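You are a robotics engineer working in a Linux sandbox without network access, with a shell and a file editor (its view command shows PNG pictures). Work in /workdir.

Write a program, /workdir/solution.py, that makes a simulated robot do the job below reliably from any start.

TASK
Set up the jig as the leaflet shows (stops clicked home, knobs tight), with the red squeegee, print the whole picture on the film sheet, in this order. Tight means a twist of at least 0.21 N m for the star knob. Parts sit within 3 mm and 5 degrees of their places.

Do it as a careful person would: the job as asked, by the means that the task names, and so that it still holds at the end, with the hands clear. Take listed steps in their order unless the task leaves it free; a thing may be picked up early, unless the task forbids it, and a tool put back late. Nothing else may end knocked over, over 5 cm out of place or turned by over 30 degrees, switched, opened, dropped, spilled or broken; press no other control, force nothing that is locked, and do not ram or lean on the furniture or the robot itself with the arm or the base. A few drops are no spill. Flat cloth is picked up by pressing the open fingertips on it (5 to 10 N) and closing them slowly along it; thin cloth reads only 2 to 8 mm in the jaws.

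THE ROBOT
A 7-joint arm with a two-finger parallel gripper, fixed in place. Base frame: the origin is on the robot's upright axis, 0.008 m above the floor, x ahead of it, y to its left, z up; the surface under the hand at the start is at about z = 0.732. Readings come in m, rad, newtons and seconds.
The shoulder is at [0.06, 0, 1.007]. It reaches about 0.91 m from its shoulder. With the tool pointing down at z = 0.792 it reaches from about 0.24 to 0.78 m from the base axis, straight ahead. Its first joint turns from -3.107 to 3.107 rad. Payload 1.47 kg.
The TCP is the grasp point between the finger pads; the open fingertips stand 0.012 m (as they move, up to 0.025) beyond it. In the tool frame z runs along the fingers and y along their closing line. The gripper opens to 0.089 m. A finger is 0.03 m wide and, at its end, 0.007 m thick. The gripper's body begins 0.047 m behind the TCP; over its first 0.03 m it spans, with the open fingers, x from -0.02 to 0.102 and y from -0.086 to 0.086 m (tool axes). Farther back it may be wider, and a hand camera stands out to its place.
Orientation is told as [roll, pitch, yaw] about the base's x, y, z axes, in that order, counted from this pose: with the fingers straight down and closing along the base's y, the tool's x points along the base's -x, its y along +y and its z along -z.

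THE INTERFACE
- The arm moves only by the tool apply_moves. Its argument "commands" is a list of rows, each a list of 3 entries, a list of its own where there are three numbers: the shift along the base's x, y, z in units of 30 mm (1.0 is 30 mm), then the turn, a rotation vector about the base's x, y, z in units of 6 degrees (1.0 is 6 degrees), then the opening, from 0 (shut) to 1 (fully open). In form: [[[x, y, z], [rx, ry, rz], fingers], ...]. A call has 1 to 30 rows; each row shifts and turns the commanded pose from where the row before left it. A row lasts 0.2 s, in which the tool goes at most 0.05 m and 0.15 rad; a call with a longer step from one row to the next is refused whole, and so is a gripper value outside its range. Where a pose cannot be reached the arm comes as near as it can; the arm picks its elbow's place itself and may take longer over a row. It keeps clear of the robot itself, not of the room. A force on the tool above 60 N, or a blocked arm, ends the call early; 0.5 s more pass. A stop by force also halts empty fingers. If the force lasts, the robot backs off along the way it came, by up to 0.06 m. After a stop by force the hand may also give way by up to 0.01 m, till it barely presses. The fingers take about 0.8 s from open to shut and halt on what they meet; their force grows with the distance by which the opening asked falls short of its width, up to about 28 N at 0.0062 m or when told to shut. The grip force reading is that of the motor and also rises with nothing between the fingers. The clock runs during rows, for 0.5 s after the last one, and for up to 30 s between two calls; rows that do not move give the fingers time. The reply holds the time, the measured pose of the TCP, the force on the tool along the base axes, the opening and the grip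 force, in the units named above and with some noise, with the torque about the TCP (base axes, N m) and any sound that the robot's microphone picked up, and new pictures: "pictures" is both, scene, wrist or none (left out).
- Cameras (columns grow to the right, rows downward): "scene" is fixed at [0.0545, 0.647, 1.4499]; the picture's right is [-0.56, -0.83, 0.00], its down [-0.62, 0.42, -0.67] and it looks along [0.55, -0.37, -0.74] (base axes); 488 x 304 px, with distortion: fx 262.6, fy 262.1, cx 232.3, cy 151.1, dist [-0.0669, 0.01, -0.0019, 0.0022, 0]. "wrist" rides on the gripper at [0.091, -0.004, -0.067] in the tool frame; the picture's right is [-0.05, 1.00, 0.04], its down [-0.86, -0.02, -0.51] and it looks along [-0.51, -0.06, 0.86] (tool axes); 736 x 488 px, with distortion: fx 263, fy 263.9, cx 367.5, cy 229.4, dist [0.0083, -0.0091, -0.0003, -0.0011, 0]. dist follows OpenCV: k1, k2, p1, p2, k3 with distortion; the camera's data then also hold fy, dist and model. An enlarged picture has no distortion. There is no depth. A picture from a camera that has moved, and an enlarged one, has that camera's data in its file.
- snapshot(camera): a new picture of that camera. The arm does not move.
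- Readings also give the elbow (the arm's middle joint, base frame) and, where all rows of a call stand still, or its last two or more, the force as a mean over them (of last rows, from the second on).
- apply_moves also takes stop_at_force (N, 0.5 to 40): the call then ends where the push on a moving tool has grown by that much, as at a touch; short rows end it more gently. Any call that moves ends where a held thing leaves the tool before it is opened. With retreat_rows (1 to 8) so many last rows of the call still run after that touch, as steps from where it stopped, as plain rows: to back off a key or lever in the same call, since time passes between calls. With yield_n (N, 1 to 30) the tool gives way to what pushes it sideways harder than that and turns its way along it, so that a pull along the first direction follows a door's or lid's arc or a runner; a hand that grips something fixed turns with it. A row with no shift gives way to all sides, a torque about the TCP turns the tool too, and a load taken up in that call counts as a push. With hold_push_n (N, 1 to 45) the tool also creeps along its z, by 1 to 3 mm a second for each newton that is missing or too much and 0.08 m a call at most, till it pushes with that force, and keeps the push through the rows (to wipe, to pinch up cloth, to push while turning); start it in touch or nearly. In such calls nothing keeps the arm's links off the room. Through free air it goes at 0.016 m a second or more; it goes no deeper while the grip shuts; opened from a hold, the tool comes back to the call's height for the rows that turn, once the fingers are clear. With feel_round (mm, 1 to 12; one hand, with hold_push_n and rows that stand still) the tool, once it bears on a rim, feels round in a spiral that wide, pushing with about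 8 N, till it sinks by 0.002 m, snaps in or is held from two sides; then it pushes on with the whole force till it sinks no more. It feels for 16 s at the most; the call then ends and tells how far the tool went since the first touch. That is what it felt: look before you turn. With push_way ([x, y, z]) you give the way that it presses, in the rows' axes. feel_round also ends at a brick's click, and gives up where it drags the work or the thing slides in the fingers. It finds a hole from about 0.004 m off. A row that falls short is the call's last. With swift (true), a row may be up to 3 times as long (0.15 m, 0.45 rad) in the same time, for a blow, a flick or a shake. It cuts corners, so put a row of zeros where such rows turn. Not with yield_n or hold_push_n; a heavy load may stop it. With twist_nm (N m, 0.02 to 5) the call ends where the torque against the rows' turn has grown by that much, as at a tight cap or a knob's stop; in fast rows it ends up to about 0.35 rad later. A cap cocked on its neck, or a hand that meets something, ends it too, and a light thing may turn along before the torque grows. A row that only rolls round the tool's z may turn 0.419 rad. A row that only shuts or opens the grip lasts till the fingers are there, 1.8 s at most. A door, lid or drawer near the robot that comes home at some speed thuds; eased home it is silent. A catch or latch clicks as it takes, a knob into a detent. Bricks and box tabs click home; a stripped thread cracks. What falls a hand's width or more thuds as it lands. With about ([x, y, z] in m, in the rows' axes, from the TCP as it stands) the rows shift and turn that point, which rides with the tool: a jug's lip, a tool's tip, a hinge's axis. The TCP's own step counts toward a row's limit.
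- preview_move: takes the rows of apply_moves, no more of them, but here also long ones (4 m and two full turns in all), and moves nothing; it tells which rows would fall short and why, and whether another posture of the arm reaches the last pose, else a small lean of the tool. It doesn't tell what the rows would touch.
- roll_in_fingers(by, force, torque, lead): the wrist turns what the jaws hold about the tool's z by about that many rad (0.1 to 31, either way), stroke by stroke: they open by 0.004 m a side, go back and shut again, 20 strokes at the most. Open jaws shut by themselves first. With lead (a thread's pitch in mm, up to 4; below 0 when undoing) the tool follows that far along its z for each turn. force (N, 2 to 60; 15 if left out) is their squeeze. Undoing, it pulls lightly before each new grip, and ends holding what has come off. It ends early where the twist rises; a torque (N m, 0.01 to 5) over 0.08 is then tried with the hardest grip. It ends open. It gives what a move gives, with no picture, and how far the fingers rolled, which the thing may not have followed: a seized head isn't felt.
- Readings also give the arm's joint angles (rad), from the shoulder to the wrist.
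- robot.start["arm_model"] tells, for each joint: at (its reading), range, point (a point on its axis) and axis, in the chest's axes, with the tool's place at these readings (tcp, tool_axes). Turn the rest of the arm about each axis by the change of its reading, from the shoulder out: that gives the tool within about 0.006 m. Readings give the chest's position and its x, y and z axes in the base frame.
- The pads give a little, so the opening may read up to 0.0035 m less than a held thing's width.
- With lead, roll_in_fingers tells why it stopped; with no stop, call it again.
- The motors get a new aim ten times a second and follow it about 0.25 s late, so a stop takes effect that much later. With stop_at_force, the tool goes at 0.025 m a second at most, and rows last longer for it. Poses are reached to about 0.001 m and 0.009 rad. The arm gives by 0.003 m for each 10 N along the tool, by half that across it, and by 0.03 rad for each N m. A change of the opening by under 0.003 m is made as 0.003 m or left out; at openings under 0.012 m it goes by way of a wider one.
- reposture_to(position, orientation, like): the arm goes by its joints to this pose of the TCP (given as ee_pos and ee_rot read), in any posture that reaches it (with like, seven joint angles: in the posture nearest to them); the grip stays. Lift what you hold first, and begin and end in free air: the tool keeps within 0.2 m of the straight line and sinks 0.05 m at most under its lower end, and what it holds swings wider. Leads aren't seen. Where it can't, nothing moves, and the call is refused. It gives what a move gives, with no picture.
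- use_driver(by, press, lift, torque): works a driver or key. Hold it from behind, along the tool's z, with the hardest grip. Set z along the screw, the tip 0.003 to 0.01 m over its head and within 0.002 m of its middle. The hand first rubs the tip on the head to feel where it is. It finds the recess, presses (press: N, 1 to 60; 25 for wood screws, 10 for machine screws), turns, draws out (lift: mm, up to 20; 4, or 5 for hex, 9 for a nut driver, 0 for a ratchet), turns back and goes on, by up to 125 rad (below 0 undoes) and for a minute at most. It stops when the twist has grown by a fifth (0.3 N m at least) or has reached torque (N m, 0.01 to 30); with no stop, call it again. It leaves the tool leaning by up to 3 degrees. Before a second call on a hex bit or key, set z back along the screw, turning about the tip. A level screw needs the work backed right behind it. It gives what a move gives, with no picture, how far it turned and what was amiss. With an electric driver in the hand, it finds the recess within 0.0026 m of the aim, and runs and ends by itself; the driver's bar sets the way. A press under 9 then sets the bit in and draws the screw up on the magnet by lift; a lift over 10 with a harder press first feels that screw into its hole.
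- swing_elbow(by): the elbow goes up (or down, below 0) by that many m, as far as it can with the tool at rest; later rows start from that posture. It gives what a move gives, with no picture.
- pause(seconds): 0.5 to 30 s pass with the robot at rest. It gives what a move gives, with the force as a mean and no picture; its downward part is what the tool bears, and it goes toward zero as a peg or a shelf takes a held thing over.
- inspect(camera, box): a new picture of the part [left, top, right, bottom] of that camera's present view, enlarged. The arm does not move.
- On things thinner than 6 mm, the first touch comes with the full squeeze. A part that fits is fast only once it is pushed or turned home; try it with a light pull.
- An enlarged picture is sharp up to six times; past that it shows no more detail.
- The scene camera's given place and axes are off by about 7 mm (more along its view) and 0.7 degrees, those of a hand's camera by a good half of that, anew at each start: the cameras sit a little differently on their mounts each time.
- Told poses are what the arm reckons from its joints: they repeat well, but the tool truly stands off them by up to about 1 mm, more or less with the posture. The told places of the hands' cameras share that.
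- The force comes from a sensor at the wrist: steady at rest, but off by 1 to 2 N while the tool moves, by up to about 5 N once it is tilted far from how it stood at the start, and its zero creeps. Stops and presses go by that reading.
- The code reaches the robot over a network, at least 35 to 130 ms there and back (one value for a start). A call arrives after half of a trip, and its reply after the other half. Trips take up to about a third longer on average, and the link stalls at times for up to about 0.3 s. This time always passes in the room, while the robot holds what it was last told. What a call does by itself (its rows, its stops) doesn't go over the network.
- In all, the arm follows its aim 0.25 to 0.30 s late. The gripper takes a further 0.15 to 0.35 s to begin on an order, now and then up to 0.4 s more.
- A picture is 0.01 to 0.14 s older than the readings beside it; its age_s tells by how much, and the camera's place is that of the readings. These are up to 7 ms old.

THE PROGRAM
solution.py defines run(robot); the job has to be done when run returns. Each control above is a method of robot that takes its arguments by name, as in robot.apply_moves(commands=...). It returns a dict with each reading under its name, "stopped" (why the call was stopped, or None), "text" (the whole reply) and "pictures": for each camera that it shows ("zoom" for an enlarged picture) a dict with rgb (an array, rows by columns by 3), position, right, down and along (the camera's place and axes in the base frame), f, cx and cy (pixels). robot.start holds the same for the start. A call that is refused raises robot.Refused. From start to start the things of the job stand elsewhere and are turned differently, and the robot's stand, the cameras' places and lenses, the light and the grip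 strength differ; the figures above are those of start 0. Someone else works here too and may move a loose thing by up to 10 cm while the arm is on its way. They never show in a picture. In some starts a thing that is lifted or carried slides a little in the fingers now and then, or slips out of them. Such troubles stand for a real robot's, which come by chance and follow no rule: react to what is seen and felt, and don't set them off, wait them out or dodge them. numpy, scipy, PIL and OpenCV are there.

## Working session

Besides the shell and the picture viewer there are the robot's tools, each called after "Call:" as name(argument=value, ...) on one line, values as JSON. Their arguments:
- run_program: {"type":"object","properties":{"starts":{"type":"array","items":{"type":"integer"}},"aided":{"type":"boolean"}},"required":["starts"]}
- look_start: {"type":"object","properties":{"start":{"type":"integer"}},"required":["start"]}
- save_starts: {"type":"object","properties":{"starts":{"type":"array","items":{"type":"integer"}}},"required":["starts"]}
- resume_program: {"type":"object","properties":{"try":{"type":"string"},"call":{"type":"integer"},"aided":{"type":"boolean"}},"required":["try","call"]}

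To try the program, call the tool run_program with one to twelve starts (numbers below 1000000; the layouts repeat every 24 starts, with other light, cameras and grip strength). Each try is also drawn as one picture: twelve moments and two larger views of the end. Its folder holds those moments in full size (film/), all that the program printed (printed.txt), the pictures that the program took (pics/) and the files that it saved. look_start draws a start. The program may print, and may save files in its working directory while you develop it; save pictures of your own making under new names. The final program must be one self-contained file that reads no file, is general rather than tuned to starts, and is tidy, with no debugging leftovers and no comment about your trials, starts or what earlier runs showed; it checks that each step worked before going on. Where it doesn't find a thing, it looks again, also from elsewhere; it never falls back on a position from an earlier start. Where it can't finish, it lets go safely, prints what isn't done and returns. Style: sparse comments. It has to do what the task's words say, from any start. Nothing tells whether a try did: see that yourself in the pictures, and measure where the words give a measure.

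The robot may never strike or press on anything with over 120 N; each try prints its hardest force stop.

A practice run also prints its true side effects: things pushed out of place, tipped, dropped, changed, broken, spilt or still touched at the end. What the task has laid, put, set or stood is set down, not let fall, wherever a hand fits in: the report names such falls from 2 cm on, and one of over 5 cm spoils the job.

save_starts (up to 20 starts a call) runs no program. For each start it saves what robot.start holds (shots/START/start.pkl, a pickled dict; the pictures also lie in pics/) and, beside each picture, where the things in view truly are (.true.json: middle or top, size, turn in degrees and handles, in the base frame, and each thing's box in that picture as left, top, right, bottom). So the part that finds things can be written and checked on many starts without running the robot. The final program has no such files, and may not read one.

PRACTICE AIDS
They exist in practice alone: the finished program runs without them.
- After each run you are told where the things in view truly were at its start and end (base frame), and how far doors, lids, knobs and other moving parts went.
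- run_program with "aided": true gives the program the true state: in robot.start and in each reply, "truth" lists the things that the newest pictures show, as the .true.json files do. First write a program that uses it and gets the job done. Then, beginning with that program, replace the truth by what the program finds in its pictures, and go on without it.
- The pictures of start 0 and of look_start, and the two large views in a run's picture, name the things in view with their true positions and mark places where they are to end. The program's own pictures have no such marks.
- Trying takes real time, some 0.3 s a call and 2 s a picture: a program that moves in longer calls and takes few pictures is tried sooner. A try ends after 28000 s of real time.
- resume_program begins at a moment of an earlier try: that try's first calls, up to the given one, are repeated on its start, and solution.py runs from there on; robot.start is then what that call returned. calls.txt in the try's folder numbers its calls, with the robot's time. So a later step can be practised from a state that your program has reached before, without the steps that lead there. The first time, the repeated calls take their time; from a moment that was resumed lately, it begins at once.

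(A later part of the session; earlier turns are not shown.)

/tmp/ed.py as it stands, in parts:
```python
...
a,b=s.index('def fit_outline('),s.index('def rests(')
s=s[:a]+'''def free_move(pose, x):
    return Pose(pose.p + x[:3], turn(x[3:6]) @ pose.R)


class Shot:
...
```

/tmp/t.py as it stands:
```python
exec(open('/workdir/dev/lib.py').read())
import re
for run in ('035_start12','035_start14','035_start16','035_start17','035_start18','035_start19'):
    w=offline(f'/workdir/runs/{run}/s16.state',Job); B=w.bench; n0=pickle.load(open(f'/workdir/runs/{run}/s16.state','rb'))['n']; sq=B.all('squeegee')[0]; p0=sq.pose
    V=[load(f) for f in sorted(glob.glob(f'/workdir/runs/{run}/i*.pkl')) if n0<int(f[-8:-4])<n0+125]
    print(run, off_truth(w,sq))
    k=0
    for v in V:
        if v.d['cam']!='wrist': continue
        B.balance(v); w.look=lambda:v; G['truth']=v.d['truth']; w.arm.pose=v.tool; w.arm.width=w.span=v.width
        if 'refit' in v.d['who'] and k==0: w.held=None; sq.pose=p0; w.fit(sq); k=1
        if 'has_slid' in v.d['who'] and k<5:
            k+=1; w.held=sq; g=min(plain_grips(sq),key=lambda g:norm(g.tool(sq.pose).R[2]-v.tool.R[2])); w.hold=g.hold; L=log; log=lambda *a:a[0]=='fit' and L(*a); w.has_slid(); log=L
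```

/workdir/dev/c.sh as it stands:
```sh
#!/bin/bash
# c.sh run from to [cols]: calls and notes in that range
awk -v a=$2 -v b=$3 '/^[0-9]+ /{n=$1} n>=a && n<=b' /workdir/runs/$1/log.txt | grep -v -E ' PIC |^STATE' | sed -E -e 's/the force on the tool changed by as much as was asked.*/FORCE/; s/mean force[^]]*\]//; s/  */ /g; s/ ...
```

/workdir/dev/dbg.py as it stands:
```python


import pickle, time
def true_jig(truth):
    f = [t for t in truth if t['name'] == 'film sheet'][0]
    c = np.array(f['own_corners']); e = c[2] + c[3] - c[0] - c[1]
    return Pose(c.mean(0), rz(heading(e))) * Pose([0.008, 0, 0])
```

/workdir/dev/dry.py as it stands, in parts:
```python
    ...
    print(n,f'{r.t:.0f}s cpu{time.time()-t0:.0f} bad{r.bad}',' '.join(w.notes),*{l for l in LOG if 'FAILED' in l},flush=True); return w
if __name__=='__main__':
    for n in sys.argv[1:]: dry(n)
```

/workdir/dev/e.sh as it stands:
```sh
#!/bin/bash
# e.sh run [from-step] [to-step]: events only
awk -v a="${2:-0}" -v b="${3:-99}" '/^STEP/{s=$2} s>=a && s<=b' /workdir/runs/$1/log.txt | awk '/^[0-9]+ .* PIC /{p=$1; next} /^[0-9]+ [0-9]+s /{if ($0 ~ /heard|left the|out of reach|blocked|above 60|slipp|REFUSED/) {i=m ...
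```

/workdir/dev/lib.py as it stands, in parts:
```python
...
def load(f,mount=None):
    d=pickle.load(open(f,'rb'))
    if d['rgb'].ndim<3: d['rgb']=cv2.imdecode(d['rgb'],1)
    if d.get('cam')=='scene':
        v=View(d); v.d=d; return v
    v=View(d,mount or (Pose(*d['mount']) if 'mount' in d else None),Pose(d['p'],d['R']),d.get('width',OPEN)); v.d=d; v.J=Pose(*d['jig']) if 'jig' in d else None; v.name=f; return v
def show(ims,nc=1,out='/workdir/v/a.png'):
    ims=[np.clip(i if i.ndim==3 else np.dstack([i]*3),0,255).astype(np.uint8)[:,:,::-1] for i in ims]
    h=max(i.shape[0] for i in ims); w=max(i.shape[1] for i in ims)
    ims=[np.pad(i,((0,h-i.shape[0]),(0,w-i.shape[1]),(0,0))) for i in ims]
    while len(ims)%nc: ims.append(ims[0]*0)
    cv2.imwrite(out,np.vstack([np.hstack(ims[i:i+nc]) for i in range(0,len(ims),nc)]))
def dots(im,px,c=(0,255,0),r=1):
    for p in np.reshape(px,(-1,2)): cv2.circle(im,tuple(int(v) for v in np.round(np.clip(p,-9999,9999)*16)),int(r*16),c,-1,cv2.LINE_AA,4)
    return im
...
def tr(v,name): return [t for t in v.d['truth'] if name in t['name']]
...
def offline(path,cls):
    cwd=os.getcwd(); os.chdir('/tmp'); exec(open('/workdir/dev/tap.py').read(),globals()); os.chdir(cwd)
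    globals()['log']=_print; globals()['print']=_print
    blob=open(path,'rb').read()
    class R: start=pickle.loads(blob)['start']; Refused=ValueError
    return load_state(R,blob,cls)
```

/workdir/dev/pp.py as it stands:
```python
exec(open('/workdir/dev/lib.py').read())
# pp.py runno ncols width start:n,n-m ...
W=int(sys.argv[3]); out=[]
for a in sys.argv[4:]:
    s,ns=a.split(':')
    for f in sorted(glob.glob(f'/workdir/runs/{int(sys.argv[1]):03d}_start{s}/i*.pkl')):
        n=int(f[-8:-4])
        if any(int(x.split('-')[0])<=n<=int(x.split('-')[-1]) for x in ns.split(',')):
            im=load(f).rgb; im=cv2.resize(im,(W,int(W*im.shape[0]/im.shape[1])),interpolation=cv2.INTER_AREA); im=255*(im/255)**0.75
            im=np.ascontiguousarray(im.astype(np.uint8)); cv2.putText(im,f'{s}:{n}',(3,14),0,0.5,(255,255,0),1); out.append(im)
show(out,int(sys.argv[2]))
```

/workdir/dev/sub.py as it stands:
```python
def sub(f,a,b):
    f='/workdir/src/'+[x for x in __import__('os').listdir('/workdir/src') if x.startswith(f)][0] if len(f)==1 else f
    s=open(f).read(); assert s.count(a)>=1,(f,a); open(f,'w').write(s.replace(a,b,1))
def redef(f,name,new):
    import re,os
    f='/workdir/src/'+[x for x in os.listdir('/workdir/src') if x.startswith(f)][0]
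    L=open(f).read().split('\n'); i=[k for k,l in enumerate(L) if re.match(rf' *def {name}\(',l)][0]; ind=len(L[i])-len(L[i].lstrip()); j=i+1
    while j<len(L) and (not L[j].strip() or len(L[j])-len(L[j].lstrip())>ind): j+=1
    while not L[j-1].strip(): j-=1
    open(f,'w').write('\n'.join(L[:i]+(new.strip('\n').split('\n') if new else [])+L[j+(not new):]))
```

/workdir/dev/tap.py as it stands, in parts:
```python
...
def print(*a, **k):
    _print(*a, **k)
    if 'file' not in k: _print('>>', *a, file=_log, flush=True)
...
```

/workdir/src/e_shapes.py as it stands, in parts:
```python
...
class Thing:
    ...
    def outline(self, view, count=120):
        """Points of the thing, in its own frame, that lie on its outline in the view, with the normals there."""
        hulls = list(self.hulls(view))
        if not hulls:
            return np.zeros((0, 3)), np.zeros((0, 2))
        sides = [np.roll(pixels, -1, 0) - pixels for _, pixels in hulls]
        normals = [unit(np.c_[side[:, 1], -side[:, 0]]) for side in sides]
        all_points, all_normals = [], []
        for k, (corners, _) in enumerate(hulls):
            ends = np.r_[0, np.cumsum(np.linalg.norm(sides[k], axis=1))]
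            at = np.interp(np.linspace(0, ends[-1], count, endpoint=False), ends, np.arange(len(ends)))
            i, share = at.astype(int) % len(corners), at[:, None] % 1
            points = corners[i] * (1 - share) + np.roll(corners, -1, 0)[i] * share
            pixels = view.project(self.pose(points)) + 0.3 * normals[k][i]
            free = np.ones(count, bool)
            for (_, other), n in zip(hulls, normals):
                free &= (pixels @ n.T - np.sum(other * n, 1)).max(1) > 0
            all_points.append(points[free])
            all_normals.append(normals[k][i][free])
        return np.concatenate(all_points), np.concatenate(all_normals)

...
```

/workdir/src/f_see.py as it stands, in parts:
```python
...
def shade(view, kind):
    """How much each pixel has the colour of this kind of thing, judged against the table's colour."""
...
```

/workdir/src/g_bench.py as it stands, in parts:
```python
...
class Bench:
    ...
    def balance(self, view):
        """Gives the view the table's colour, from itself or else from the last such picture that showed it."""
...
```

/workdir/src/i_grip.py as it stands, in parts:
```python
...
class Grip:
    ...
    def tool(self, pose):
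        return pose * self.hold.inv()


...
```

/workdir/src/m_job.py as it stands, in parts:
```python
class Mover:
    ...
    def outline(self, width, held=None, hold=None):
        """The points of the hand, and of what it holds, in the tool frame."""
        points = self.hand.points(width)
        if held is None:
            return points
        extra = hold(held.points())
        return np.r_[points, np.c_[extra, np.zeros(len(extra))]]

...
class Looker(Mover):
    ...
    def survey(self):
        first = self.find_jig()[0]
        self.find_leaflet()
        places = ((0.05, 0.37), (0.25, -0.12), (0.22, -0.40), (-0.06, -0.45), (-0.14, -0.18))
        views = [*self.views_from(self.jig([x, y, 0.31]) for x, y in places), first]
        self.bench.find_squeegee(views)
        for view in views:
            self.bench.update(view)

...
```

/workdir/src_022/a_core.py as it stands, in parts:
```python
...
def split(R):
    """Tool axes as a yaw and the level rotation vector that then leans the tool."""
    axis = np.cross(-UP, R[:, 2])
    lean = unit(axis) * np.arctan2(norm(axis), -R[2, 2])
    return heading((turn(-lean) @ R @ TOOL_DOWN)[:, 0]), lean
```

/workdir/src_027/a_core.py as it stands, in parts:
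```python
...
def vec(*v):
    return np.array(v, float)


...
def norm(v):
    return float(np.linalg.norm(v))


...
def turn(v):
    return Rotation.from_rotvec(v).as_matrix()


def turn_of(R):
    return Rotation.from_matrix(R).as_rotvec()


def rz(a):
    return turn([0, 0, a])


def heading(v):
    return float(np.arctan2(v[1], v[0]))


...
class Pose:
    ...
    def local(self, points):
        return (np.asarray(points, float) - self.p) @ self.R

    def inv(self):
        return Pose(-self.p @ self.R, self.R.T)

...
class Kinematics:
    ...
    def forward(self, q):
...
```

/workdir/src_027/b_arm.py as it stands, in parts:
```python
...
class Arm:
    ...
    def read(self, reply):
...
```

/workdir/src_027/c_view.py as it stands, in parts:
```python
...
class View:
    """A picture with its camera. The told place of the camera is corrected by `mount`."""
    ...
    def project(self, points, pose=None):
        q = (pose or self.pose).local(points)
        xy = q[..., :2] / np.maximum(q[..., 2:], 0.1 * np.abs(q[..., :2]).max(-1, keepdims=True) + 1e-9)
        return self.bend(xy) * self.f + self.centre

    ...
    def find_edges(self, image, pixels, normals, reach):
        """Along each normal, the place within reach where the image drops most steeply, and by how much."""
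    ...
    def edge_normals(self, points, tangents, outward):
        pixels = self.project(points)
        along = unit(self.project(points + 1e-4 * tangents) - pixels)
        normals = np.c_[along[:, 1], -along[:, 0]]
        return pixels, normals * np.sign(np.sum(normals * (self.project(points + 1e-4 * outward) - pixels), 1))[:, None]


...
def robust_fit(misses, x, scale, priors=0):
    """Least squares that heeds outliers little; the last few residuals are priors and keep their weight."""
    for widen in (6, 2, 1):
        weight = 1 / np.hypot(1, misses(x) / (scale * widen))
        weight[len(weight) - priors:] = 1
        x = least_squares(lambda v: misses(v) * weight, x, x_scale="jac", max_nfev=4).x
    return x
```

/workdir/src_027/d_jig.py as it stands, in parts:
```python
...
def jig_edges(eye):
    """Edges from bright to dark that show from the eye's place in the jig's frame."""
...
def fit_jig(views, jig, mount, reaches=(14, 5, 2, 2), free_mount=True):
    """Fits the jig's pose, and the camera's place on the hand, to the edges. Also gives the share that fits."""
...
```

```bash
cd /workdir && cat > /tmp/t3.py <<'E'
exec(open('/workdir/dev/lib.py').read())
ims=[]
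for run in ('035_start12','035_start14','035_start18'):
    run='/workdir/runs/'+run
    w=offline(run+'/s9.state',Job); B=w.bench
    for f in sorted(glob.glob(run+'/i*.pkl')):
        d=pickle.load(open(f,'rb'))
        if 'has_slid' not in d['who'] or 'put_bar' not in d['who']: continue
        v=B.balance(load(f)); t=min(tr(v,'bar'),key=lambda t:norm(t['centre']-v.tool.p)); T=Thing('bar',Pose(t['centre'],rz(np.radians(t['yaw']+90))))
        im=np.dstack([shade(v,'bar')*200+55*(v.clear==0)]*3); dots(im,v.project(T.pose(T.outline(v)[0])),(255,0,0)); ims+= [cv2.resize(x.astype(np.float32),None,fx=.8,fy=.8) for x in (v.rgb,im)]; break
show(ims[::2]+ims[1::2],3)
E
python3 /tmp/t3.py
```

```text
(no output)
```

View /workdir/v/a.png

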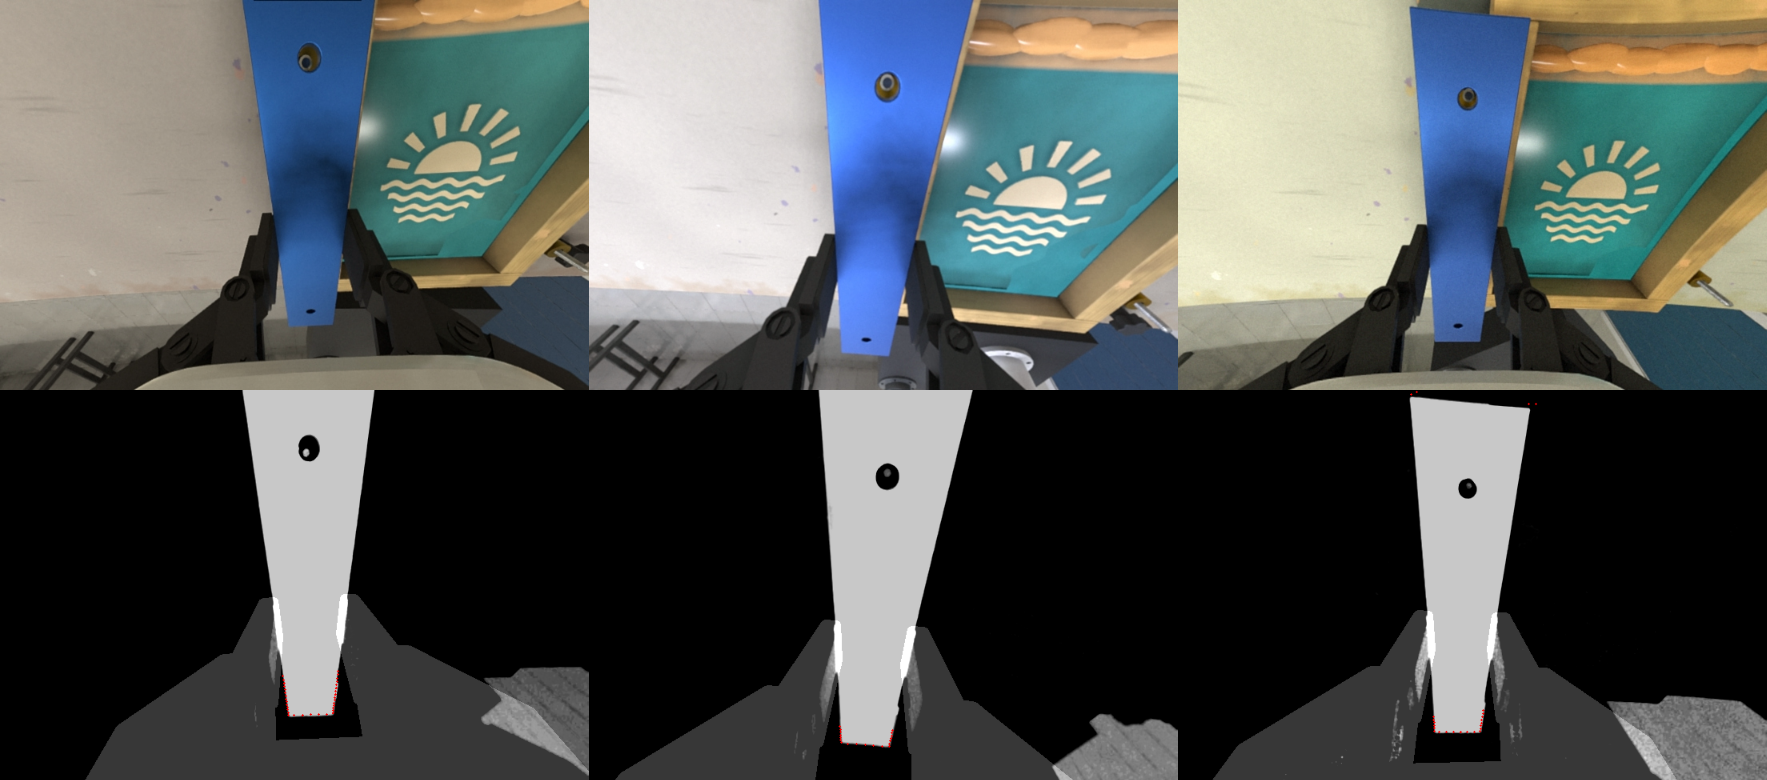

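```bash
cd /workdir && python3 - <<'E'
exec(open('dev/sub.py').read())
sub('e','''                free &= (pixels @ n.T - np.sum(other * n, 1)).max(1) > 0''','''                free &= n is normals[k] or (pixels @ n.T - np.sum(other * n, 1)).max(1) > 0''')
E
python3 /tmp/t.py | grep tool | cut -c14-100 | awk 'NR<6 || NR>15';  python3 /tmp/t2.py
```

```text
0.91 0.87 [ 0.6 -9.4  0.2] 0.01 TRUE-off tool [-0.8 -0.6  0.3] tilt 90
0.92 0.87 [ 0.3 -9.3  0.2] 0.01 TRUE-off tool [ 0.  -1.1  0.3] tilt 90
0.91 0.87 [ 0.8 -9.3  0.3] 0.01 TRUE-off tool [-1.  -0.8  0. ] tilt 89
0.92 0.87 [ 0.6 -9.6  1.1] 0.0 TRUE-off tool [-0.7 -0.7  0.3] tilt 90
0.83 0.87 [-0.2  1.2  1.7] 0.0 TRUE-off tool [ 1.3  0.2 -0.5] tilt 89
0.9 0.87 [-0.3  0.1  1.8] 0.0 TRUE-off tool [ 0.8  0.2 -0.9] tilt 90
0.89 0.87 [-0.2 -0.   1.7] 0.0 TRUE-off tool [ 1.  -0.7 -0.4] tilt 90
0.87 0.87 [ -7.6   5.9 -10.2] 0.22 TRUE-off tool [ 0.8 -0.8  0.3] tilt 88
0.86 0.86 [-0.5 -0.2  0.4] 0.0 TRUE-off tool [ 1.  -0.7 -0.2] tilt 90
0.88 0.85 [-0.5 -0.   0.7] 0.0 TRUE-off tool [ 1.1 -0.5  0.3] tilt 90
0.89 0.85 [-0.1 -0.1 -1.7] 0.0 TRUE-off tool [ 1.  -0.4 -0.3] tilt 90
12 screen 0:0 1:1 1:1 1:1 1:1
12 bar 0:0 1:2 1:4 1:2 1:1
12 bar 0:0 1:2 0:7 1:2 1:2
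14 screen 0:0 1:2 1:5 1:1 1:2
14 bar 0:0 1:1 0:7 1:1 1:3
14 bar 0:0 1:2 0:7 1:2 1:1
15 screen 0:0 1:2 1:2 1:2 1:3
16 screen 0:0 1:2 1:1 1:2 1:2
16 bar 0:0 1:5 1:4 1:1 1:3
16 bar 1:6 1:11 1:4 1:11 1:8
17 screen 0:0 1:1 1:1 1:1 1:1
17 bar 0:0 1:3 1:4 1:3 1:2
17 bar 0:0 1:9 1:7 1:6 1:10
18 screen 0:0 1:2 1:4 0:32 1:2
18 bar 0:0 1:4 0:7 1:5 1:2
18 bar 0:0 1:1 0:7 1:1 1:2
19 screen 0:0 1:2 1:2 1:2 1:2
19 bar 0:0 1:2 0:7 1:2 1:0
19 bar 0:0 1:3 0:7 1:3 1:2
```

```bash
cd /workdir && dev/e.sh 035_start13 1 1 | head -60
```

```text
 STEP 1 stop 1
43 fit stop 0.97 1.0 [-0. -0.3 0. ] 0.0 T jig [1.3 -0.6 -2.8] tilt 90
46 fit stop 0.95 1.0 [0.9 0. 0. ] 0.0 T jig [0.4 -0.7 -2.8] tilt 90
hole 0.4154 TRUE-way 1.00
50 fit stop 0.96 1.0 [-1.1 -0.6 0. ] 0.0 T jig [2.4 0.1 -2.8] tilt 90
50 FAILED fit_stop the fingers missed the stop
sits stop 0.0 4.1633e-17 T jig [-184.5 -253.4 -23.3] tilt 90
 new stop [-33. -191. 8.] 1.0 0.0
 gone stop [-117. -236. 8.] 1.0 0.0
67 fit stop 0.97 1.0 [-0.1 -0.3 0. ] 0.02 T jig [1.9 -0.4 -2.8] tilt 90
70 fit stop 0.95 1.0 [0.6 0.6 0. ] 0.0 T jig [1.3 -1. -2.8] tilt 90
hole 0.9968 TRUE-way 1.00
74 fit stop 0.97 1.0 [1.7 2.3 0. ] 0.0 T jig [0.4 -2.8 -2.8] tilt 90
slip_on -0.0011
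caught 0.5 8.7
sits stop 0.55 0.0024 T jig [-0.5 3.6 3.7] tilt 26
90 FAILED fit_stop the stop is not at its place
sits stop 0.55 0.0023 T jig [-0.5 3.5 3.7] tilt 26
101 fit stop 0.96 1.0 [-0. -0.3 0. ] 0.01 T jig [1.9 -0.5 -2.8] tilt 90
104 fit stop 0.95 1.0 [0.7 1.3 0. ] 0.0 T jig [1.2 -1.8 -2.8] tilt 90
hole 0.6009 TRUE-way 0.01
108 fit stop 0.95 1.0 [-1. 0.1 0. ] 0.0 T jig [2.8 -0.6 -2.8] tilt 90
112 fit_stop/mount/put_round/carry/travel/glide reposture_to REFUSED it found no way there; nothing moved [-0.25 0.87 0. 1.28 0.75 1.76 -2.43]
116 214s fit_stop/mount/put_round/slip_on/push heard: snap stopped in row 3: it sank and bears again, or is held from two sides; the commanded pose is now the measured on
slip_on 0.0121
caught 4.7 2.5
slip_on 0.0121
108 FAILED fit_stop the stop did not go on
126 let_go/set_down/carry/travel/glide reposture_to REFUSED it found no way there; nothing moved [-0.77 -0.19 0. 2.62 0.73 0.84 1.07]
sits stop 1.0 0.0024 T jig [3.1 2. -2.3] tilt 0
stop pressed -0.0035 ['heard: snap']
135 FAILED fit_stop the stop did not click home
sits stop 1.0 0.0024 T jig [3.1 2.1 -2.3] tilt 0
stop pressed -0.0034 ['heard: snap']
148 FAILED fit_stop the stop did not click home
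sits stop 1.0 0.0024 T jig [3.2 2. -2.3] tilt 0
stop pressed -0.0035 ['heard: snap']
161 FAILED fit_stop the stop did not click home
>> Not done (the stop did not click home): stop 1, stop 2, stop 3, screen, spacer 1, spacer 2, spacer 3, spacer 4, bar 1, bar 2, screen at its stops, knob 1, knob 2, knob
```

```bash
cd /workdir && grep "^jig" runs/035_start*/log.txt | cut -c14-220; dev/c.sh 035_start13 1 22 130; python3 dev/pp.py 035 3 620 13:1-21
```

```text
t12/log.txt:jig 0.9691899070385126 [0.452  0.127  0.7633] 0.07211109579978131 [-0.0008  0.0006  0.0721] [ 0.0012  0.0034 -0.001 ] [-0.0019 -0.0004 -0.0023]
t13/log.txt:jig 0.978267005362687 [0.4262 0.0184 0.7548] -0.07647257064580984 [ 0.0014  0.0052 -0.0765] [0.0024 0.0096 0.0007] [-0.0068  0.0041 -0.0038]
t14/log.txt:jig 0.9657689403473446 [0.4351 0.1268 0.7654] -0.0009552073851059107 [-0.0012 -0.0004 -0.001 ] [-0.0007  0.0004  0.0059] [0.0025 0.0037 0.0005]
t15/log.txt:jig 0.9852941176470589 [0.4653 0.0683 0.7537] 0.10182649587037504 [-0.0002 -0.0003  0.1018] [ 0.0044  0.0037 -0.0008] [-0.0035  0.0008 -0.0089]
t16/log.txt:jig 0.9587093862815884 [0.4783 0.2662 0.7586] 0.046004186419703 [-0.001  -0.0009  0.046 ] [ 0.002  -0.0027 -0.0063] [-0.0041 -0.0059  0.0034]
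t17/log.txt:jig 0.9811046511627907 [0.3091 0.3732 0.7603] 0.844397803794799 [-0.     -0.0013  0.8444] [ 0.0032  0.0053 -0.003 ] [ 0.0072  0.0015 -0.0003]
t18/log.txt:jig 0.9920259157737353 [0.2799 0.4242 0.7483] 0.8606850994901677 [-0.0002 -0.      0.8607] [ 0.0015 -0.0019 -0.0115] [ 0.0042 -0.0013  0.0056]
t19/log.txt:jig 0.9702873843156357 [0.4138 0.3188 0.7557] 0.6974095490948954 [-0.     -0.0003  0.6974] [0.0046 0.0002 0.0013] [-0.0029 -0.0014  0.0045]
1 6s find_jig/views_from/look_down/hover/travel/glide reposture_to p [392.5 -41.3 1020.1] F [0. -0.1 0.1] w88.7 g0.1
2 7s find_jig/views_from/look_down/hover/travel/climb n2 p [392.5 -41.4 1020.3] F [-0.1 -0.2 0.1] w88.7 g0.1 
4 12s find_jig/calibrate/travel/glide reposture_to p [451.7 77. 928.7] F [0. -0.2 0.1] w88.7 g0.0
5 13s find_jig/calibrate/travel/climb n2 p [451.4 76.8 913.9] F [0.1 -0.2 0.1] w88.7 g0.2
7 14s find_jig/calibrate/travel/climb n2 p [452.3 76.7 929.4] F [0. 0. -0.2] w88.7 g0.0
8 16s find_jig/calibrate/travel/glide reposture_to p [485.9 -6.7 929.1] F [0. 0. -0.2] w88.7 g0.3
9 17s find_jig/calibrate/travel/climb n2 p [485. -6.2 914.4] F [0.1 -0.1 -0.1] w88.7 g0.0
11 18s find_jig/calibrate/travel/climb n2 p [485.9 -5.4 929.1] F [0.1 -0.1 -0.2] w88.7 g0.0
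12 22s find_jig/calibrate/travel/glide reposture_to p [457.9 27. 934.2] F [0.3 -0.2 -0.2] w88.7 g0.0
13 23s find_jig/calibrate/travel/climb n2 p [458. 26.9 934.3] F [0.3 -0.3 -0.2] w88.7 g0.0 
15 25s find_jig/calibrate/travel/glide reposture_to p [444.3 -22.3 929.2] F [0.1 -0.1 -0.1] w88.7 g0.0
16 26s find_jig/calibrate/travel/climb n2 p [443.8 -22.2 913.7] F [0.2 -0.2 -0.1] w88.7 g0.1
18 27s find_jig/calibrate/travel/climb n2 p [444.3 -22.7 929.1] F [0.3 -0.1 -0.2] w88.7 g0.0
19 29s find_jig/calibrate/travel/glide reposture_to p [480.1 55.6 929.] F [0.3 -0.1 -0.2] w88.7 g0.0
20 30s find_jig/calibrate/travel/climb n2 p [480.3 54.9 914.2] F [0.1 -0.2 -0.1] w88.7 g0.2
jig 0.9782 [0.4262 0.0184 0.7548] -0.0764 [0.0014 0.0052 -0.0765] [0.0024 0.0096 0.0007] [-0.0068 0.0041 -0.0038]
22 33s find_leaflet/travel/glide reposture_to p [39.3 30.7 279.9] F [0.2 0.2 -0.3] w88.7 g0.1
```

View /workdir/v/a.png

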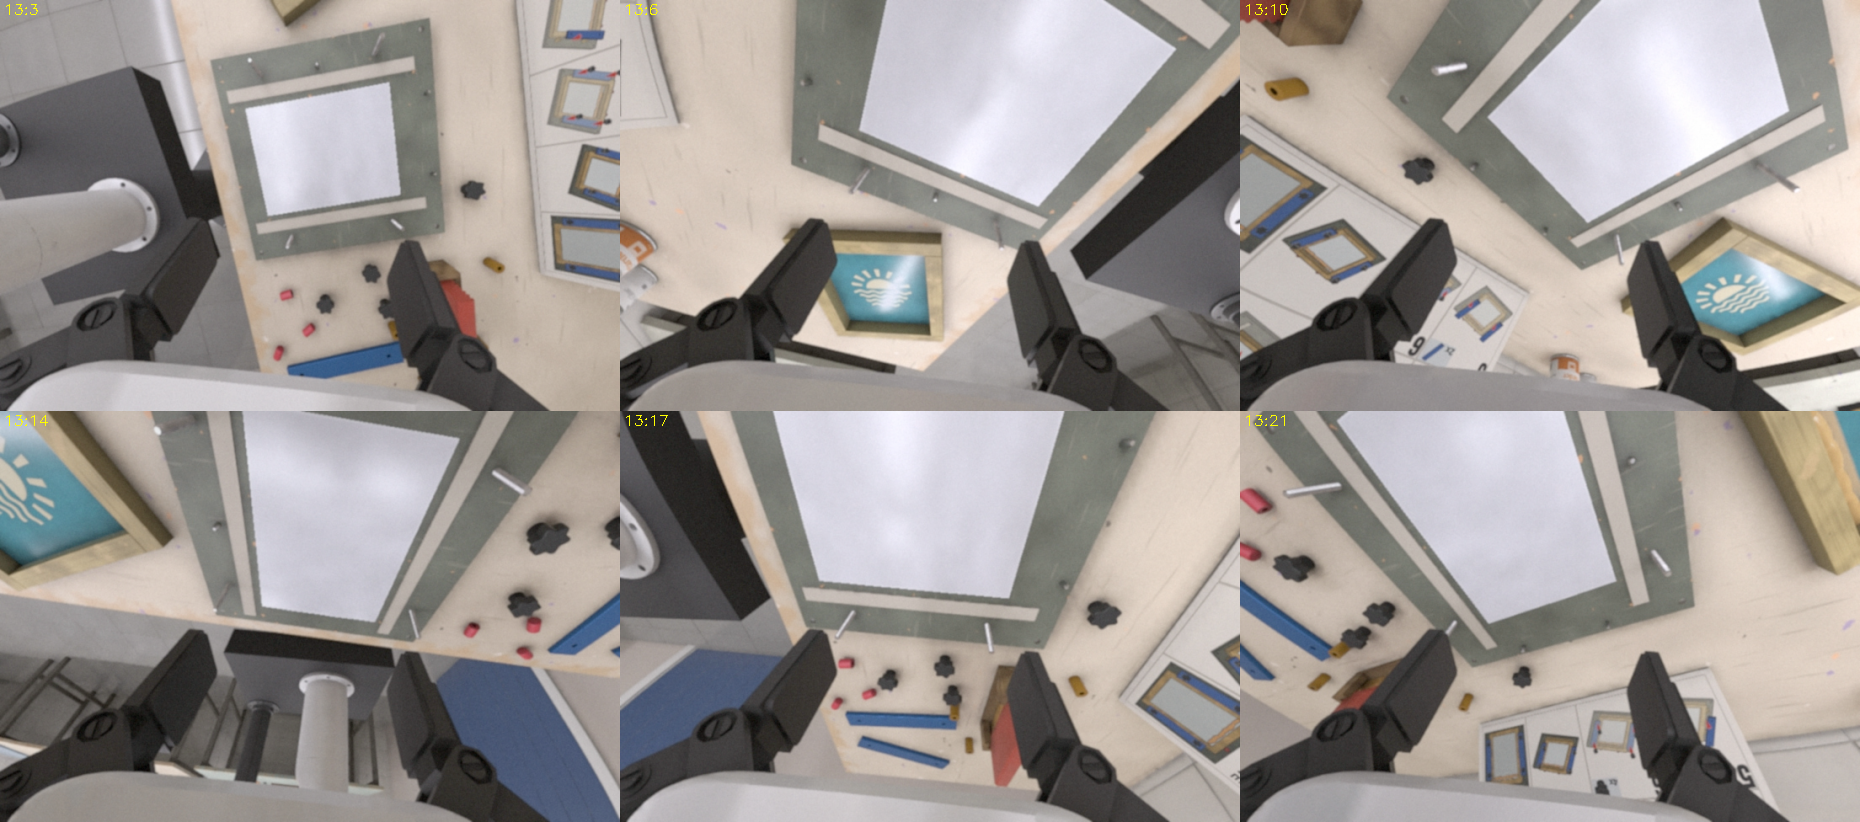

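```bash
cd /workdir && cat > /tmp/t.py <<'E'
exec(open('/workdir/dev/lib.py').read())
def cal(run):
    V=[load(f) for f in sorted(glob.glob(f'{run}/i00[0-2]*.pkl'))]; return [v for v in V if 'find_jig' in v.d['who']]
V=cal('/workdir/runs/035_start13'); T=true_jig(V[0].d['truth'])
def rep(tag,V,j=T,m=Pose(),r=(10,4,2,2)):
    j,m,s=fit_jig(V,j,m,r); print(tag,round(s,3),(T.local(j.p)*1000).round(1),(turn_of(j.R@T.R.T)*1000).round(1),(m.p*1000).round(1),(turn_of(m.R)*1000).round(1)); return j,m
j,m=rep('all',V); j,m=rep('again',V,j,m)
for k in range(6): rep(f'-{k}',V[:k]+V[k+1:])
for v in V:
    print(v.name[-8:], (v.tool.inv()*v.told).p*1000, turn_of((v.tool.inv()*v.told).R)*1000, v.d.get('age_s'),v.f,v.centre,v.dist)
E
python3 /tmp/t.py
```

```text
all 0.978 [-2.1  0.4  2.3] [1.6 5.2 0.8] [2.4 9.6 0.7] [-6.9  4.  -3.8]
again 0.979 [-2.   0.4  2.3] [2.  6.1 0.9] [2.4 9.6 0.7] [-6.8  4.2 -3.9]
-0 0.987 [-2.1  0.3 -2.3] [2.1 5.6 1. ] [2.7 7.3 4.4] [-5.5  4.4 -4.3]
-1 0.975 [-2.1  0.5  2.1] [1.8 4.4 0.4] [2.7 9.2 0.7] [-7.6  3.3 -3.7]
-2 0.982 [-2.   0.3  2.3] [ 0.6  4.9 -0.6] [ 2.5 10.1  0.6] [-6.   4.1 -2.9]
-3 0.99 [-2.2  0.2  3.1] [1.8 4.2 2.1] [ 2.3 10.  -0.1] [-7.   4.6 -4.9]
-4 0.978 [-2.1  0.4  2.4] [1.8 5.  0.7] [2.6 9.7 0.5] [-6.9  3.5 -3.6]
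-5 0.989 [-2.1  0.6  1.7] [0.6 5.1 0.7] [1.8 9.8 1.5] [-5.5  5.5 -3.3]
0003.pkl [ 92.6379   3.9605 -63.9546] [-443.6104 -502.2149 1420.5615] 0.031 [266.3 266.3] [381.5 241.1] [ 0.0304 -0.0149 -0.0014  0.0013  0.    ]
0006.pkl [ 92.3231   3.6911 -63.7705] [-445.0261 -501.0746 1419.7597] 0.042 [266.3 266.3] [381.5 241.1] [ 0.0304 -0.0149 -0.0014  0.0013  0.    ]
0010.pkl [ 92.5984   3.8006 -63.8149] [-446.7184 -500.5289 1419.8123] 0.045 [266.3 266.3] [381.5 241.1] [ 0.0304 -0.0149 -0.0014  0.0013  0.    ]
0014.pkl [ 92.5983   3.9579 -63.3663] [-444.7054 -501.4135 1419.943 ] 0.042 [266.3 266.3] [381.5 241.1] [ 0.0304 -0.0149 -0.0014  0.0013  0.    ]
0017.pkl [ 92.38     3.6817 -63.9849] [-443.0724 -499.7777 1420.5745] 0.032 [266.3 266.3] [381.5 241.1] [ 0.0304 -0.0149 -0.0014  0.0013  0.    ]
0021.pkl [ 92.5831   3.56   -63.5374] [-445.6368 -499.8538 1420.0823] 0.022 [266.3 266.3] [381.5 241.1] [ 0.0304 -0.0149 -0.0014  0.0013  0.    ]
```

```bash
cd /workdir && cat > /tmp/cal.py <<'E'
exec(open('/workdir/dev/lib.py').read())
def cal(run):
    V=[load(f) for f in sorted(glob.glob(f'{run}/i00[0-2]*.pkl'))]; return [v for v in V if 'find_jig' in v.d['who']]
RUNS=sorted(glob.glob('/workdir/runs/024_*'))+sorted(glob.glob('/workdir/runs/035_*'))
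if not os.path.exists('/tmp/cal.pkl'):
    D={}
    for run in RUNS:
        V=cal(run); T=true_jig(V[0].d['truth']); j,m,s=fit_jig(V,T,Pose(),(10,4,2,2)); seen=[]
        zs=[t['centre'][2]-{'stop':.008,'spacer':.0135,'knob':.013,'bar':.0045,'screen':.0125,'squeegee':.057,'sheet':.0183}[t['name'].split()[-1]] for v in V for t in v.d['truth'] if 'leaf' not in t['name']]
        T.p[2]=(max(zs)+min(zs))/2+.018
        for view in V:
            edges,on_film=jig_edges(j.local(view.pose.p)); pixels,normals=view.edge_normals(j(edges[:,0]),edges[:,1]@j.R.T,edges[:,2]@j.R.T)
            found,strength=view.find_edges(view.rgb.mean(2),pixels,normals,2.5); good=strength>5
            seen.append(((view.told.p,view.told.R),view.tool.p,view.f,view.centre,view.dist,view.size,edges[good,0],on_film[good],found[good],normals[good]))
        D[run[-11:]]=((T.p,T.R),seen)
    pickle.dump(D,open('/tmp/cal.pkl','wb'))
D=pickle.load(open('/tmp/cal.pkl','rb'))
def solve(T,seen,tilt=1e-7,jt=1e-7,f=1e-7,c=1e-7,pv=1e-7,pr=1e-7,k=1e-7):
    T=Pose(*T); n=len(seen)
    spread=np.r_[[1]*3,jt,jt,1,[.004]*2,.006,[.005]*3,[.001]*3,.3,.3,tilt,tilt,f,c,c,k,([pv]*3+[pr]*3)*(n if pv>1e-6 else 0)]
    def misses(x):
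        place=Pose(T.p+x[:3],turn(x[3:6])@T.R); m=Pose(x[6:9],turn(x[9:12])); sheet=Pose([x[12],x[13],0],rz(x[14])); out=[]
        for i,(told,tcp,f_,c_,dist,size,pts,onf,found,normals) in enumerate(seen):
            v=View.__new__(View); v.f=f_*(1+x[19]); v.centre=c_+x[20:22]; v.dist=dist+[x[22],0,0,0,0]; v.size=size
            e=x[23+6*i:29+6*i] if pv>1e-6 else np.zeros(6)
            R=turn(rz(heading(tcp-[.06,0,0]))@vec(x[17],x[18],0)+e[3:]); cam=Pose(tcp+e[:3]-R@tcp,R)*Pose(*told)*m
            px=v.project(place(np.where(onf[:,None],sheet(pts),pts)),cam); out.append(np.sum((px-found)*normals,1)+np.where(onf,x[15],x[16]))
        return np.concatenate(out+[0.3*x/spread*W])
    x=robust_fit(misses,np.zeros(len(spread)),.3,len(spread)); r=misses(x)[:-len(x)]
    return x,np.median(np.abs(r))*1.48,x[:3]@T.R*1000
W=1
if __name__=='__main__':
    for name,(T,seen) in D.items():
        a=solve(T,seen,jt=.0005); b=solve(T,seen,tilt=.005); c=solve(T,seen,tilt=.005,f=.02,c=3)
        print(name[-7:],f'{a[1]:.2f}',a[2].round(1),f'| {b[1]:.2f}',b[2].round(1),(b[0][17:19]*1000).round(1),f'| {c[1]:.2f}',c[2].round(1),(c[0][17:20]*1000).round(1),c[0][20:22].round(1),flush=True)
E
python3 /tmp/cal.py
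```

```text
_start0 0.23 [-0.   0.2  0.1] | 0.23 [-0.1  0.1 -0. ] [-0.4  0.4] | 0.20 [-0.1  0.2 -0.2] [ 0.1  0.4 -0.6] [-0.7 -0.6]
_start1 0.23 [-0.5  0.9 -0.6] | 0.22 [-0.2  0.9 -0.5] [-0.3 -1.7] | 0.20 [-0.2  0.8 -0.2] [-0.6 -1.4 -0.6] [-0.4  0.4]
start10 0.22 [-0.4  0.1 -0.3] | 0.22 [-0.2  0.2 -0.2] [ 0.8 -1.1] | 0.20 [-0.2  0.3 -0.3] [ 1.1 -1.4 -0.1] [-0.4 -0.6]
start11 0.18 [-0.1  1.3  0.3] | 0.20 [-0.1  1.1  0.2] [-1.3  0.4] | 0.20 [-0.1  1.1  0.2] [-1.3  0.4 -0.6] [ 0.1 -0. ]
_start2 0.25 [-0.8  0.4 -0.4] | 0.24 [-1.1  0.7 -0.6] [1.5 1.3] | 0.23 [-1.   0.7 -0.4] [ 1.8  1.  -2.8] [-0.4 -0.5]
_start3 0.21 [0.1 0.1 0.1] | 0.20 [0.3 0.1 0.2] [-0.2 -0.8] | 0.19 [0.2 0.1 0.1] [-0.1 -0.6 -0.1] [-0.5 -0.4]
_start4 0.21 [-1.1 -0.3 -0.7] | 0.20 [-0.6 -0.1 -0.5] [ 0.5 -2.3] | 0.19 [-0.6 -0.  -0.6] [ 0.9 -2.5  0.5] [-0.5 -0.2]
_start5 0.22 [-0.1 -0.7 -0.5] | 0.22 [-0.1 -0.5 -0.5] [ 1.3 -0.3] | 0.20 [-0.2 -0.3 -0.4] [ 1.8 -0.6  0.7] [-0.4  0. ]
_start6 0.22 [-0.2  0.3  0.7] | 0.21 [-0.2  0.5  0.8] [ 1.1 -0.4] | 0.22 [-0.2  0.6  0.9] [ 1.3 -0.7  1.3] [0.  0.8]
_start7 0.22 [ 0.2 -0.   0.4] | 0.23 [ 0.2 -0.1  0.4] [-0.5  0.1] | 0.20 [ 0.1 -0.1  0.2] [-0.1  0.5 -0.5] [-0.5  0.3]
_start8 0.24 [ 0.8 -0.1  0.5] | 0.22 [0.5 0.1 0.3] [1.4 1.4] | 0.22 [0.5 0.  0.1] [ 1.2  1.2 -0.2] [-0.4 -0.2]
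_start9 0.20 [-0.3 -0.2 -0.2] | 0.21 [-0.2 -0.2 -0.2] [-0.  -0.4] | 0.20 [-0.2 -0.2 -0.2] [ 0.1 -0.4  1.4] [-0.2  0.2]
start12 0.22 [-0.1 -0.3 -0.1] | 0.21 [ 0.1 -0.3 -0. ] [ 0.2 -1. ] | 0.19 [ 0.1 -0.3 -0.2] [ 0.2 -1.1 -0.7] [-0.1 -0.8]
start13 0.40 [-2.3  0.3  2.4] | 0.31 [-0.7  0.1  1.7] [-2.6 -6.3] | 0.29 [-1.  -0.1  0.3] [-3.5 -5.3  6.1] [-0.1 -0.8]
start14 0.18 [ 0.1 -0.2 -0.5] | 0.17 [-0.  -0.1 -0.3] [1.  0.4] | 0.17 [ 0.  -0.1 -0.4] [1.1 0.3 1.7] [-0.4  0.2]
start15 0.24 [0.2 0.1 0.4] | 0.24 [0.4 0.2 0.3] [ 0.3 -0.8] | 0.20 [0.3 0.2 0.3] [ 0.6 -0.3  0.5] [-0.6  0.4]
start16 0.21 [ 0.4 -0.1  0.1] | 0.20 [0.3 0.1 0.1] [ 1.2 -0.2] | 0.18 [0.3 0.1 0. ] [ 1.3 -0.2 -1.9] [-0.2 -0.8]
start17 0.23 [0.6 0.  0. ] | 0.23 [0.3 0.1 0.2] [0.6 1.4] | 0.18 [0.3 0.1 0. ] [ 0.6  1.7 -1.8] [-0. -1.]
start18 0.21 [-0.   0.3 -0.6] | 0.21 [-0.1  0.2 -0.6] [-0.1  0.2] | 0.18 [-0.1  0.3 -0.6] [ 0.2 -0.1 -1. ] [-0.2 -1.4]
start19 0.20 [-0.1  0.4  0. ] | 0.20 [-0.2  0.4 -0.1] [0.4 0.4] | 0.19 [-0.2  0.4 -0.1] [ 0.4  0.4 -0.3] [-0.6 -0.3]
```

```bash
cd /workdir && cat > /tmp/cal2.py <<'E'
exec(open('/tmp/cal.py').read().split("def solve")[0])
def setup(name):
    run=[r for r in RUNS if r.endswith(name)][0]; kin=Kinematics(pickle.load(open(run+'/s1.state','rb'))['start']); V=cal(run)
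    return [kin.forward(np.array(v.d['q']))[1:] for v in V]
def solve(T,seen,K,dq=1e-7,f=1e-7,c=1e-7,pv=1e-7,pr=1e-7,k=1e-7,tcps=.0007,W=1):
    T=Pose(*T); n=len(seen)
    spread=np.r_[[1]*3,1e-7,1e-7,1,[.004]*2,.006,[.005]*3,[.001]*3,.3,.3,f,c,c,k,[dq]*7,([pv]*3+[pr]*3)*(n if pv>1e-6 else 0)]
    def misses(x):
        place=Pose(T.p+x[:3],turn(x[3:6])@T.R); m=Pose(x[6:9],turn(x[9:12])); sheet=Pose([x[12],x[13],0],rz(x[14])); out=[]; pri=[]
        for i,(told,tcp,f_,c_,dist,size,pts,onf,found,normals) in enumerate(seen):
            v=View.__new__(View); v.f=f_*(1+x[17]); v.centre=c_+x[18:20]; v.dist=dist+[x[20],0,0,0,0]; v.size=size
            e=x[28+6*i:34+6*i] if pv>1e-6 else np.zeros(6); P,A=K[i]; d=x[21:28]@np.cross(A,tcp-P); pri.append(d/tcps*.3*W)
            R=turn(x[21:28]@A+e[3:]); cam=Pose(tcp+d+e[:3]-R@tcp,R)*Pose(*told)*m
            px=v.project(place(np.where(onf[:,None],sheet(pts),pts)),cam); out.append(np.sum((px-found)*normals,1)+np.where(onf,x[15],x[16]))
        return np.concatenate(out+pri+[0.3*x/spread*W])
    x=robust_fit(misses,np.zeros(len(spread)),.3,len(spread)+3*n); r=misses(x)[:-len(x)-3*n]
    return x,np.median(np.abs(r))*1.48,x[:3]@T.R*1000
if __name__=='__main__':
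    name=[n for n in D if n.endswith('start13')][0]; T,seen=D[name]; K=setup(name)
    for o in (dict(),dict(dq=.003),dict(dq=.003,f=.02,c=3),dict(dq=.003,f=.02,c=3,k=.02),dict(dq=.01,tcps=.01),dict(pv=.0005,pr=.003),dict(pv=.0005,pr=.003,f=.02,c=3,k=.02)):
        x,r,e=solve(T,seen,K,**o); print(o,f'{r:.2f}',e.round(1),'m',(x[6:12]*1e3).round(1),'f',x[17:21].round(3),'dq',(x[21:28]*1e3).round(1))
        if len(x)>28: print((x[28:].reshape(-1,6)*1e3).round(1))
E
python3 /tmp/cal2.py
```

```text
{} 0.39 [-2.6  0.2  2.6] m [ 2.7  8.7 -0.  -9.6  2.7 -3.2] f [ 0.  0. -0.  0.] dq [ 0. -0.  0. -0. -0. -0. -0.]
{'dq': 0.003} 0.24 [-0.4  0.2 -1.6] m [ 2.7  7.4  4.  -5.3  3.1 -1.5] f [ 0.  0. -0.  0.] dq [ 0.5 -3.6  0.7  3.5 -2.5 -6.2 -0.9]
{'dq': 0.003, 'f': 0.02, 'c': 3} 0.24 [-0.6  0.  -1.6] m [ 2.7  7.   3.9 -4.5  4.4 -2.2] f [ 0.001  0.325 -0.617  0.   ] dq [ 1.5 -3.5 -0.2  3.4 -3.  -5.6 -1.3]
{'dq': 0.003, 'f': 0.02, 'c': 3, 'k': 0.02} 0.25 [-0.7  0.  -1.7] m [ 2.6  7.1  3.7 -3.4  4.  -2. ] f [ 0.001  0.082 -0.799  0.002] dq [ 0.9 -3.2  0.5  3.1 -2.9 -5.3 -1.1]
{'dq': 0.01, 'tcps': 0.01} 0.23 [ 0.5  0.2 -0.8] m [ 2.9  7.6  4.3 -4.2  2.1 -0.3] f [ 0.  0. -0.  0.] dq [-0.1 -4.3  1.1  1.1 -2.5 -4.3 -3.7]
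{'pv': 0.0005, 'pr': 0.003} 0.18 [-1.   0.2  1.5] m [ 1.8  9.2  1.3 -6.6  5.7 -2. ] f [ 0. -0. -0.  0.] dq [-0. -0.  0. -0. -0. -0. -0.]
[[-0.2 -0.1 -0.4 -1.5 -3.4 -1.3]
 [ 0.2 -0.   0.1 -0.6 -6.2 -0.1]
 [-0.1 -0.2 -0.2 -1.7 -6.2 -0.1]
 [-0.2  0.1  0.1 -1.9 -5.2  0.6]
 [ 0.2  0.1 -0.1 -2.1 -4.6  0.8]
 [ 0.1  0.2  0.5 -0.1 -4.2  0.4]]
{'pv': 0.0005, 'pr': 0.003, 'f': 0.02, 'c': 3, 'k': 0.02} 0.17 [-1.1  0.2  1.1] m [ 1.5  8.8  1.4 -6.2  5.3 -1.9] f [ 0.001 -0.393 -0.342  0.   ] dq [-0. -0.  0. -0. -0. -0. -0.]
[[-0.3 -0.1 -0.4 -1.8 -3.2 -1.2]
 [ 0.1  0.   0.1 -0.7 -5.9  0.3]
 [ 0.  -0.1 -0.2 -1.9 -5.4  0.2]
 [-0.2 -0.1  0.  -1.3 -5.4 -0. ]
 [ 0.3  0.1 -0.1 -2.2 -4.3  0.5]
 [-0.   0.2  0.6  0.  -4.5  0.4]]
```

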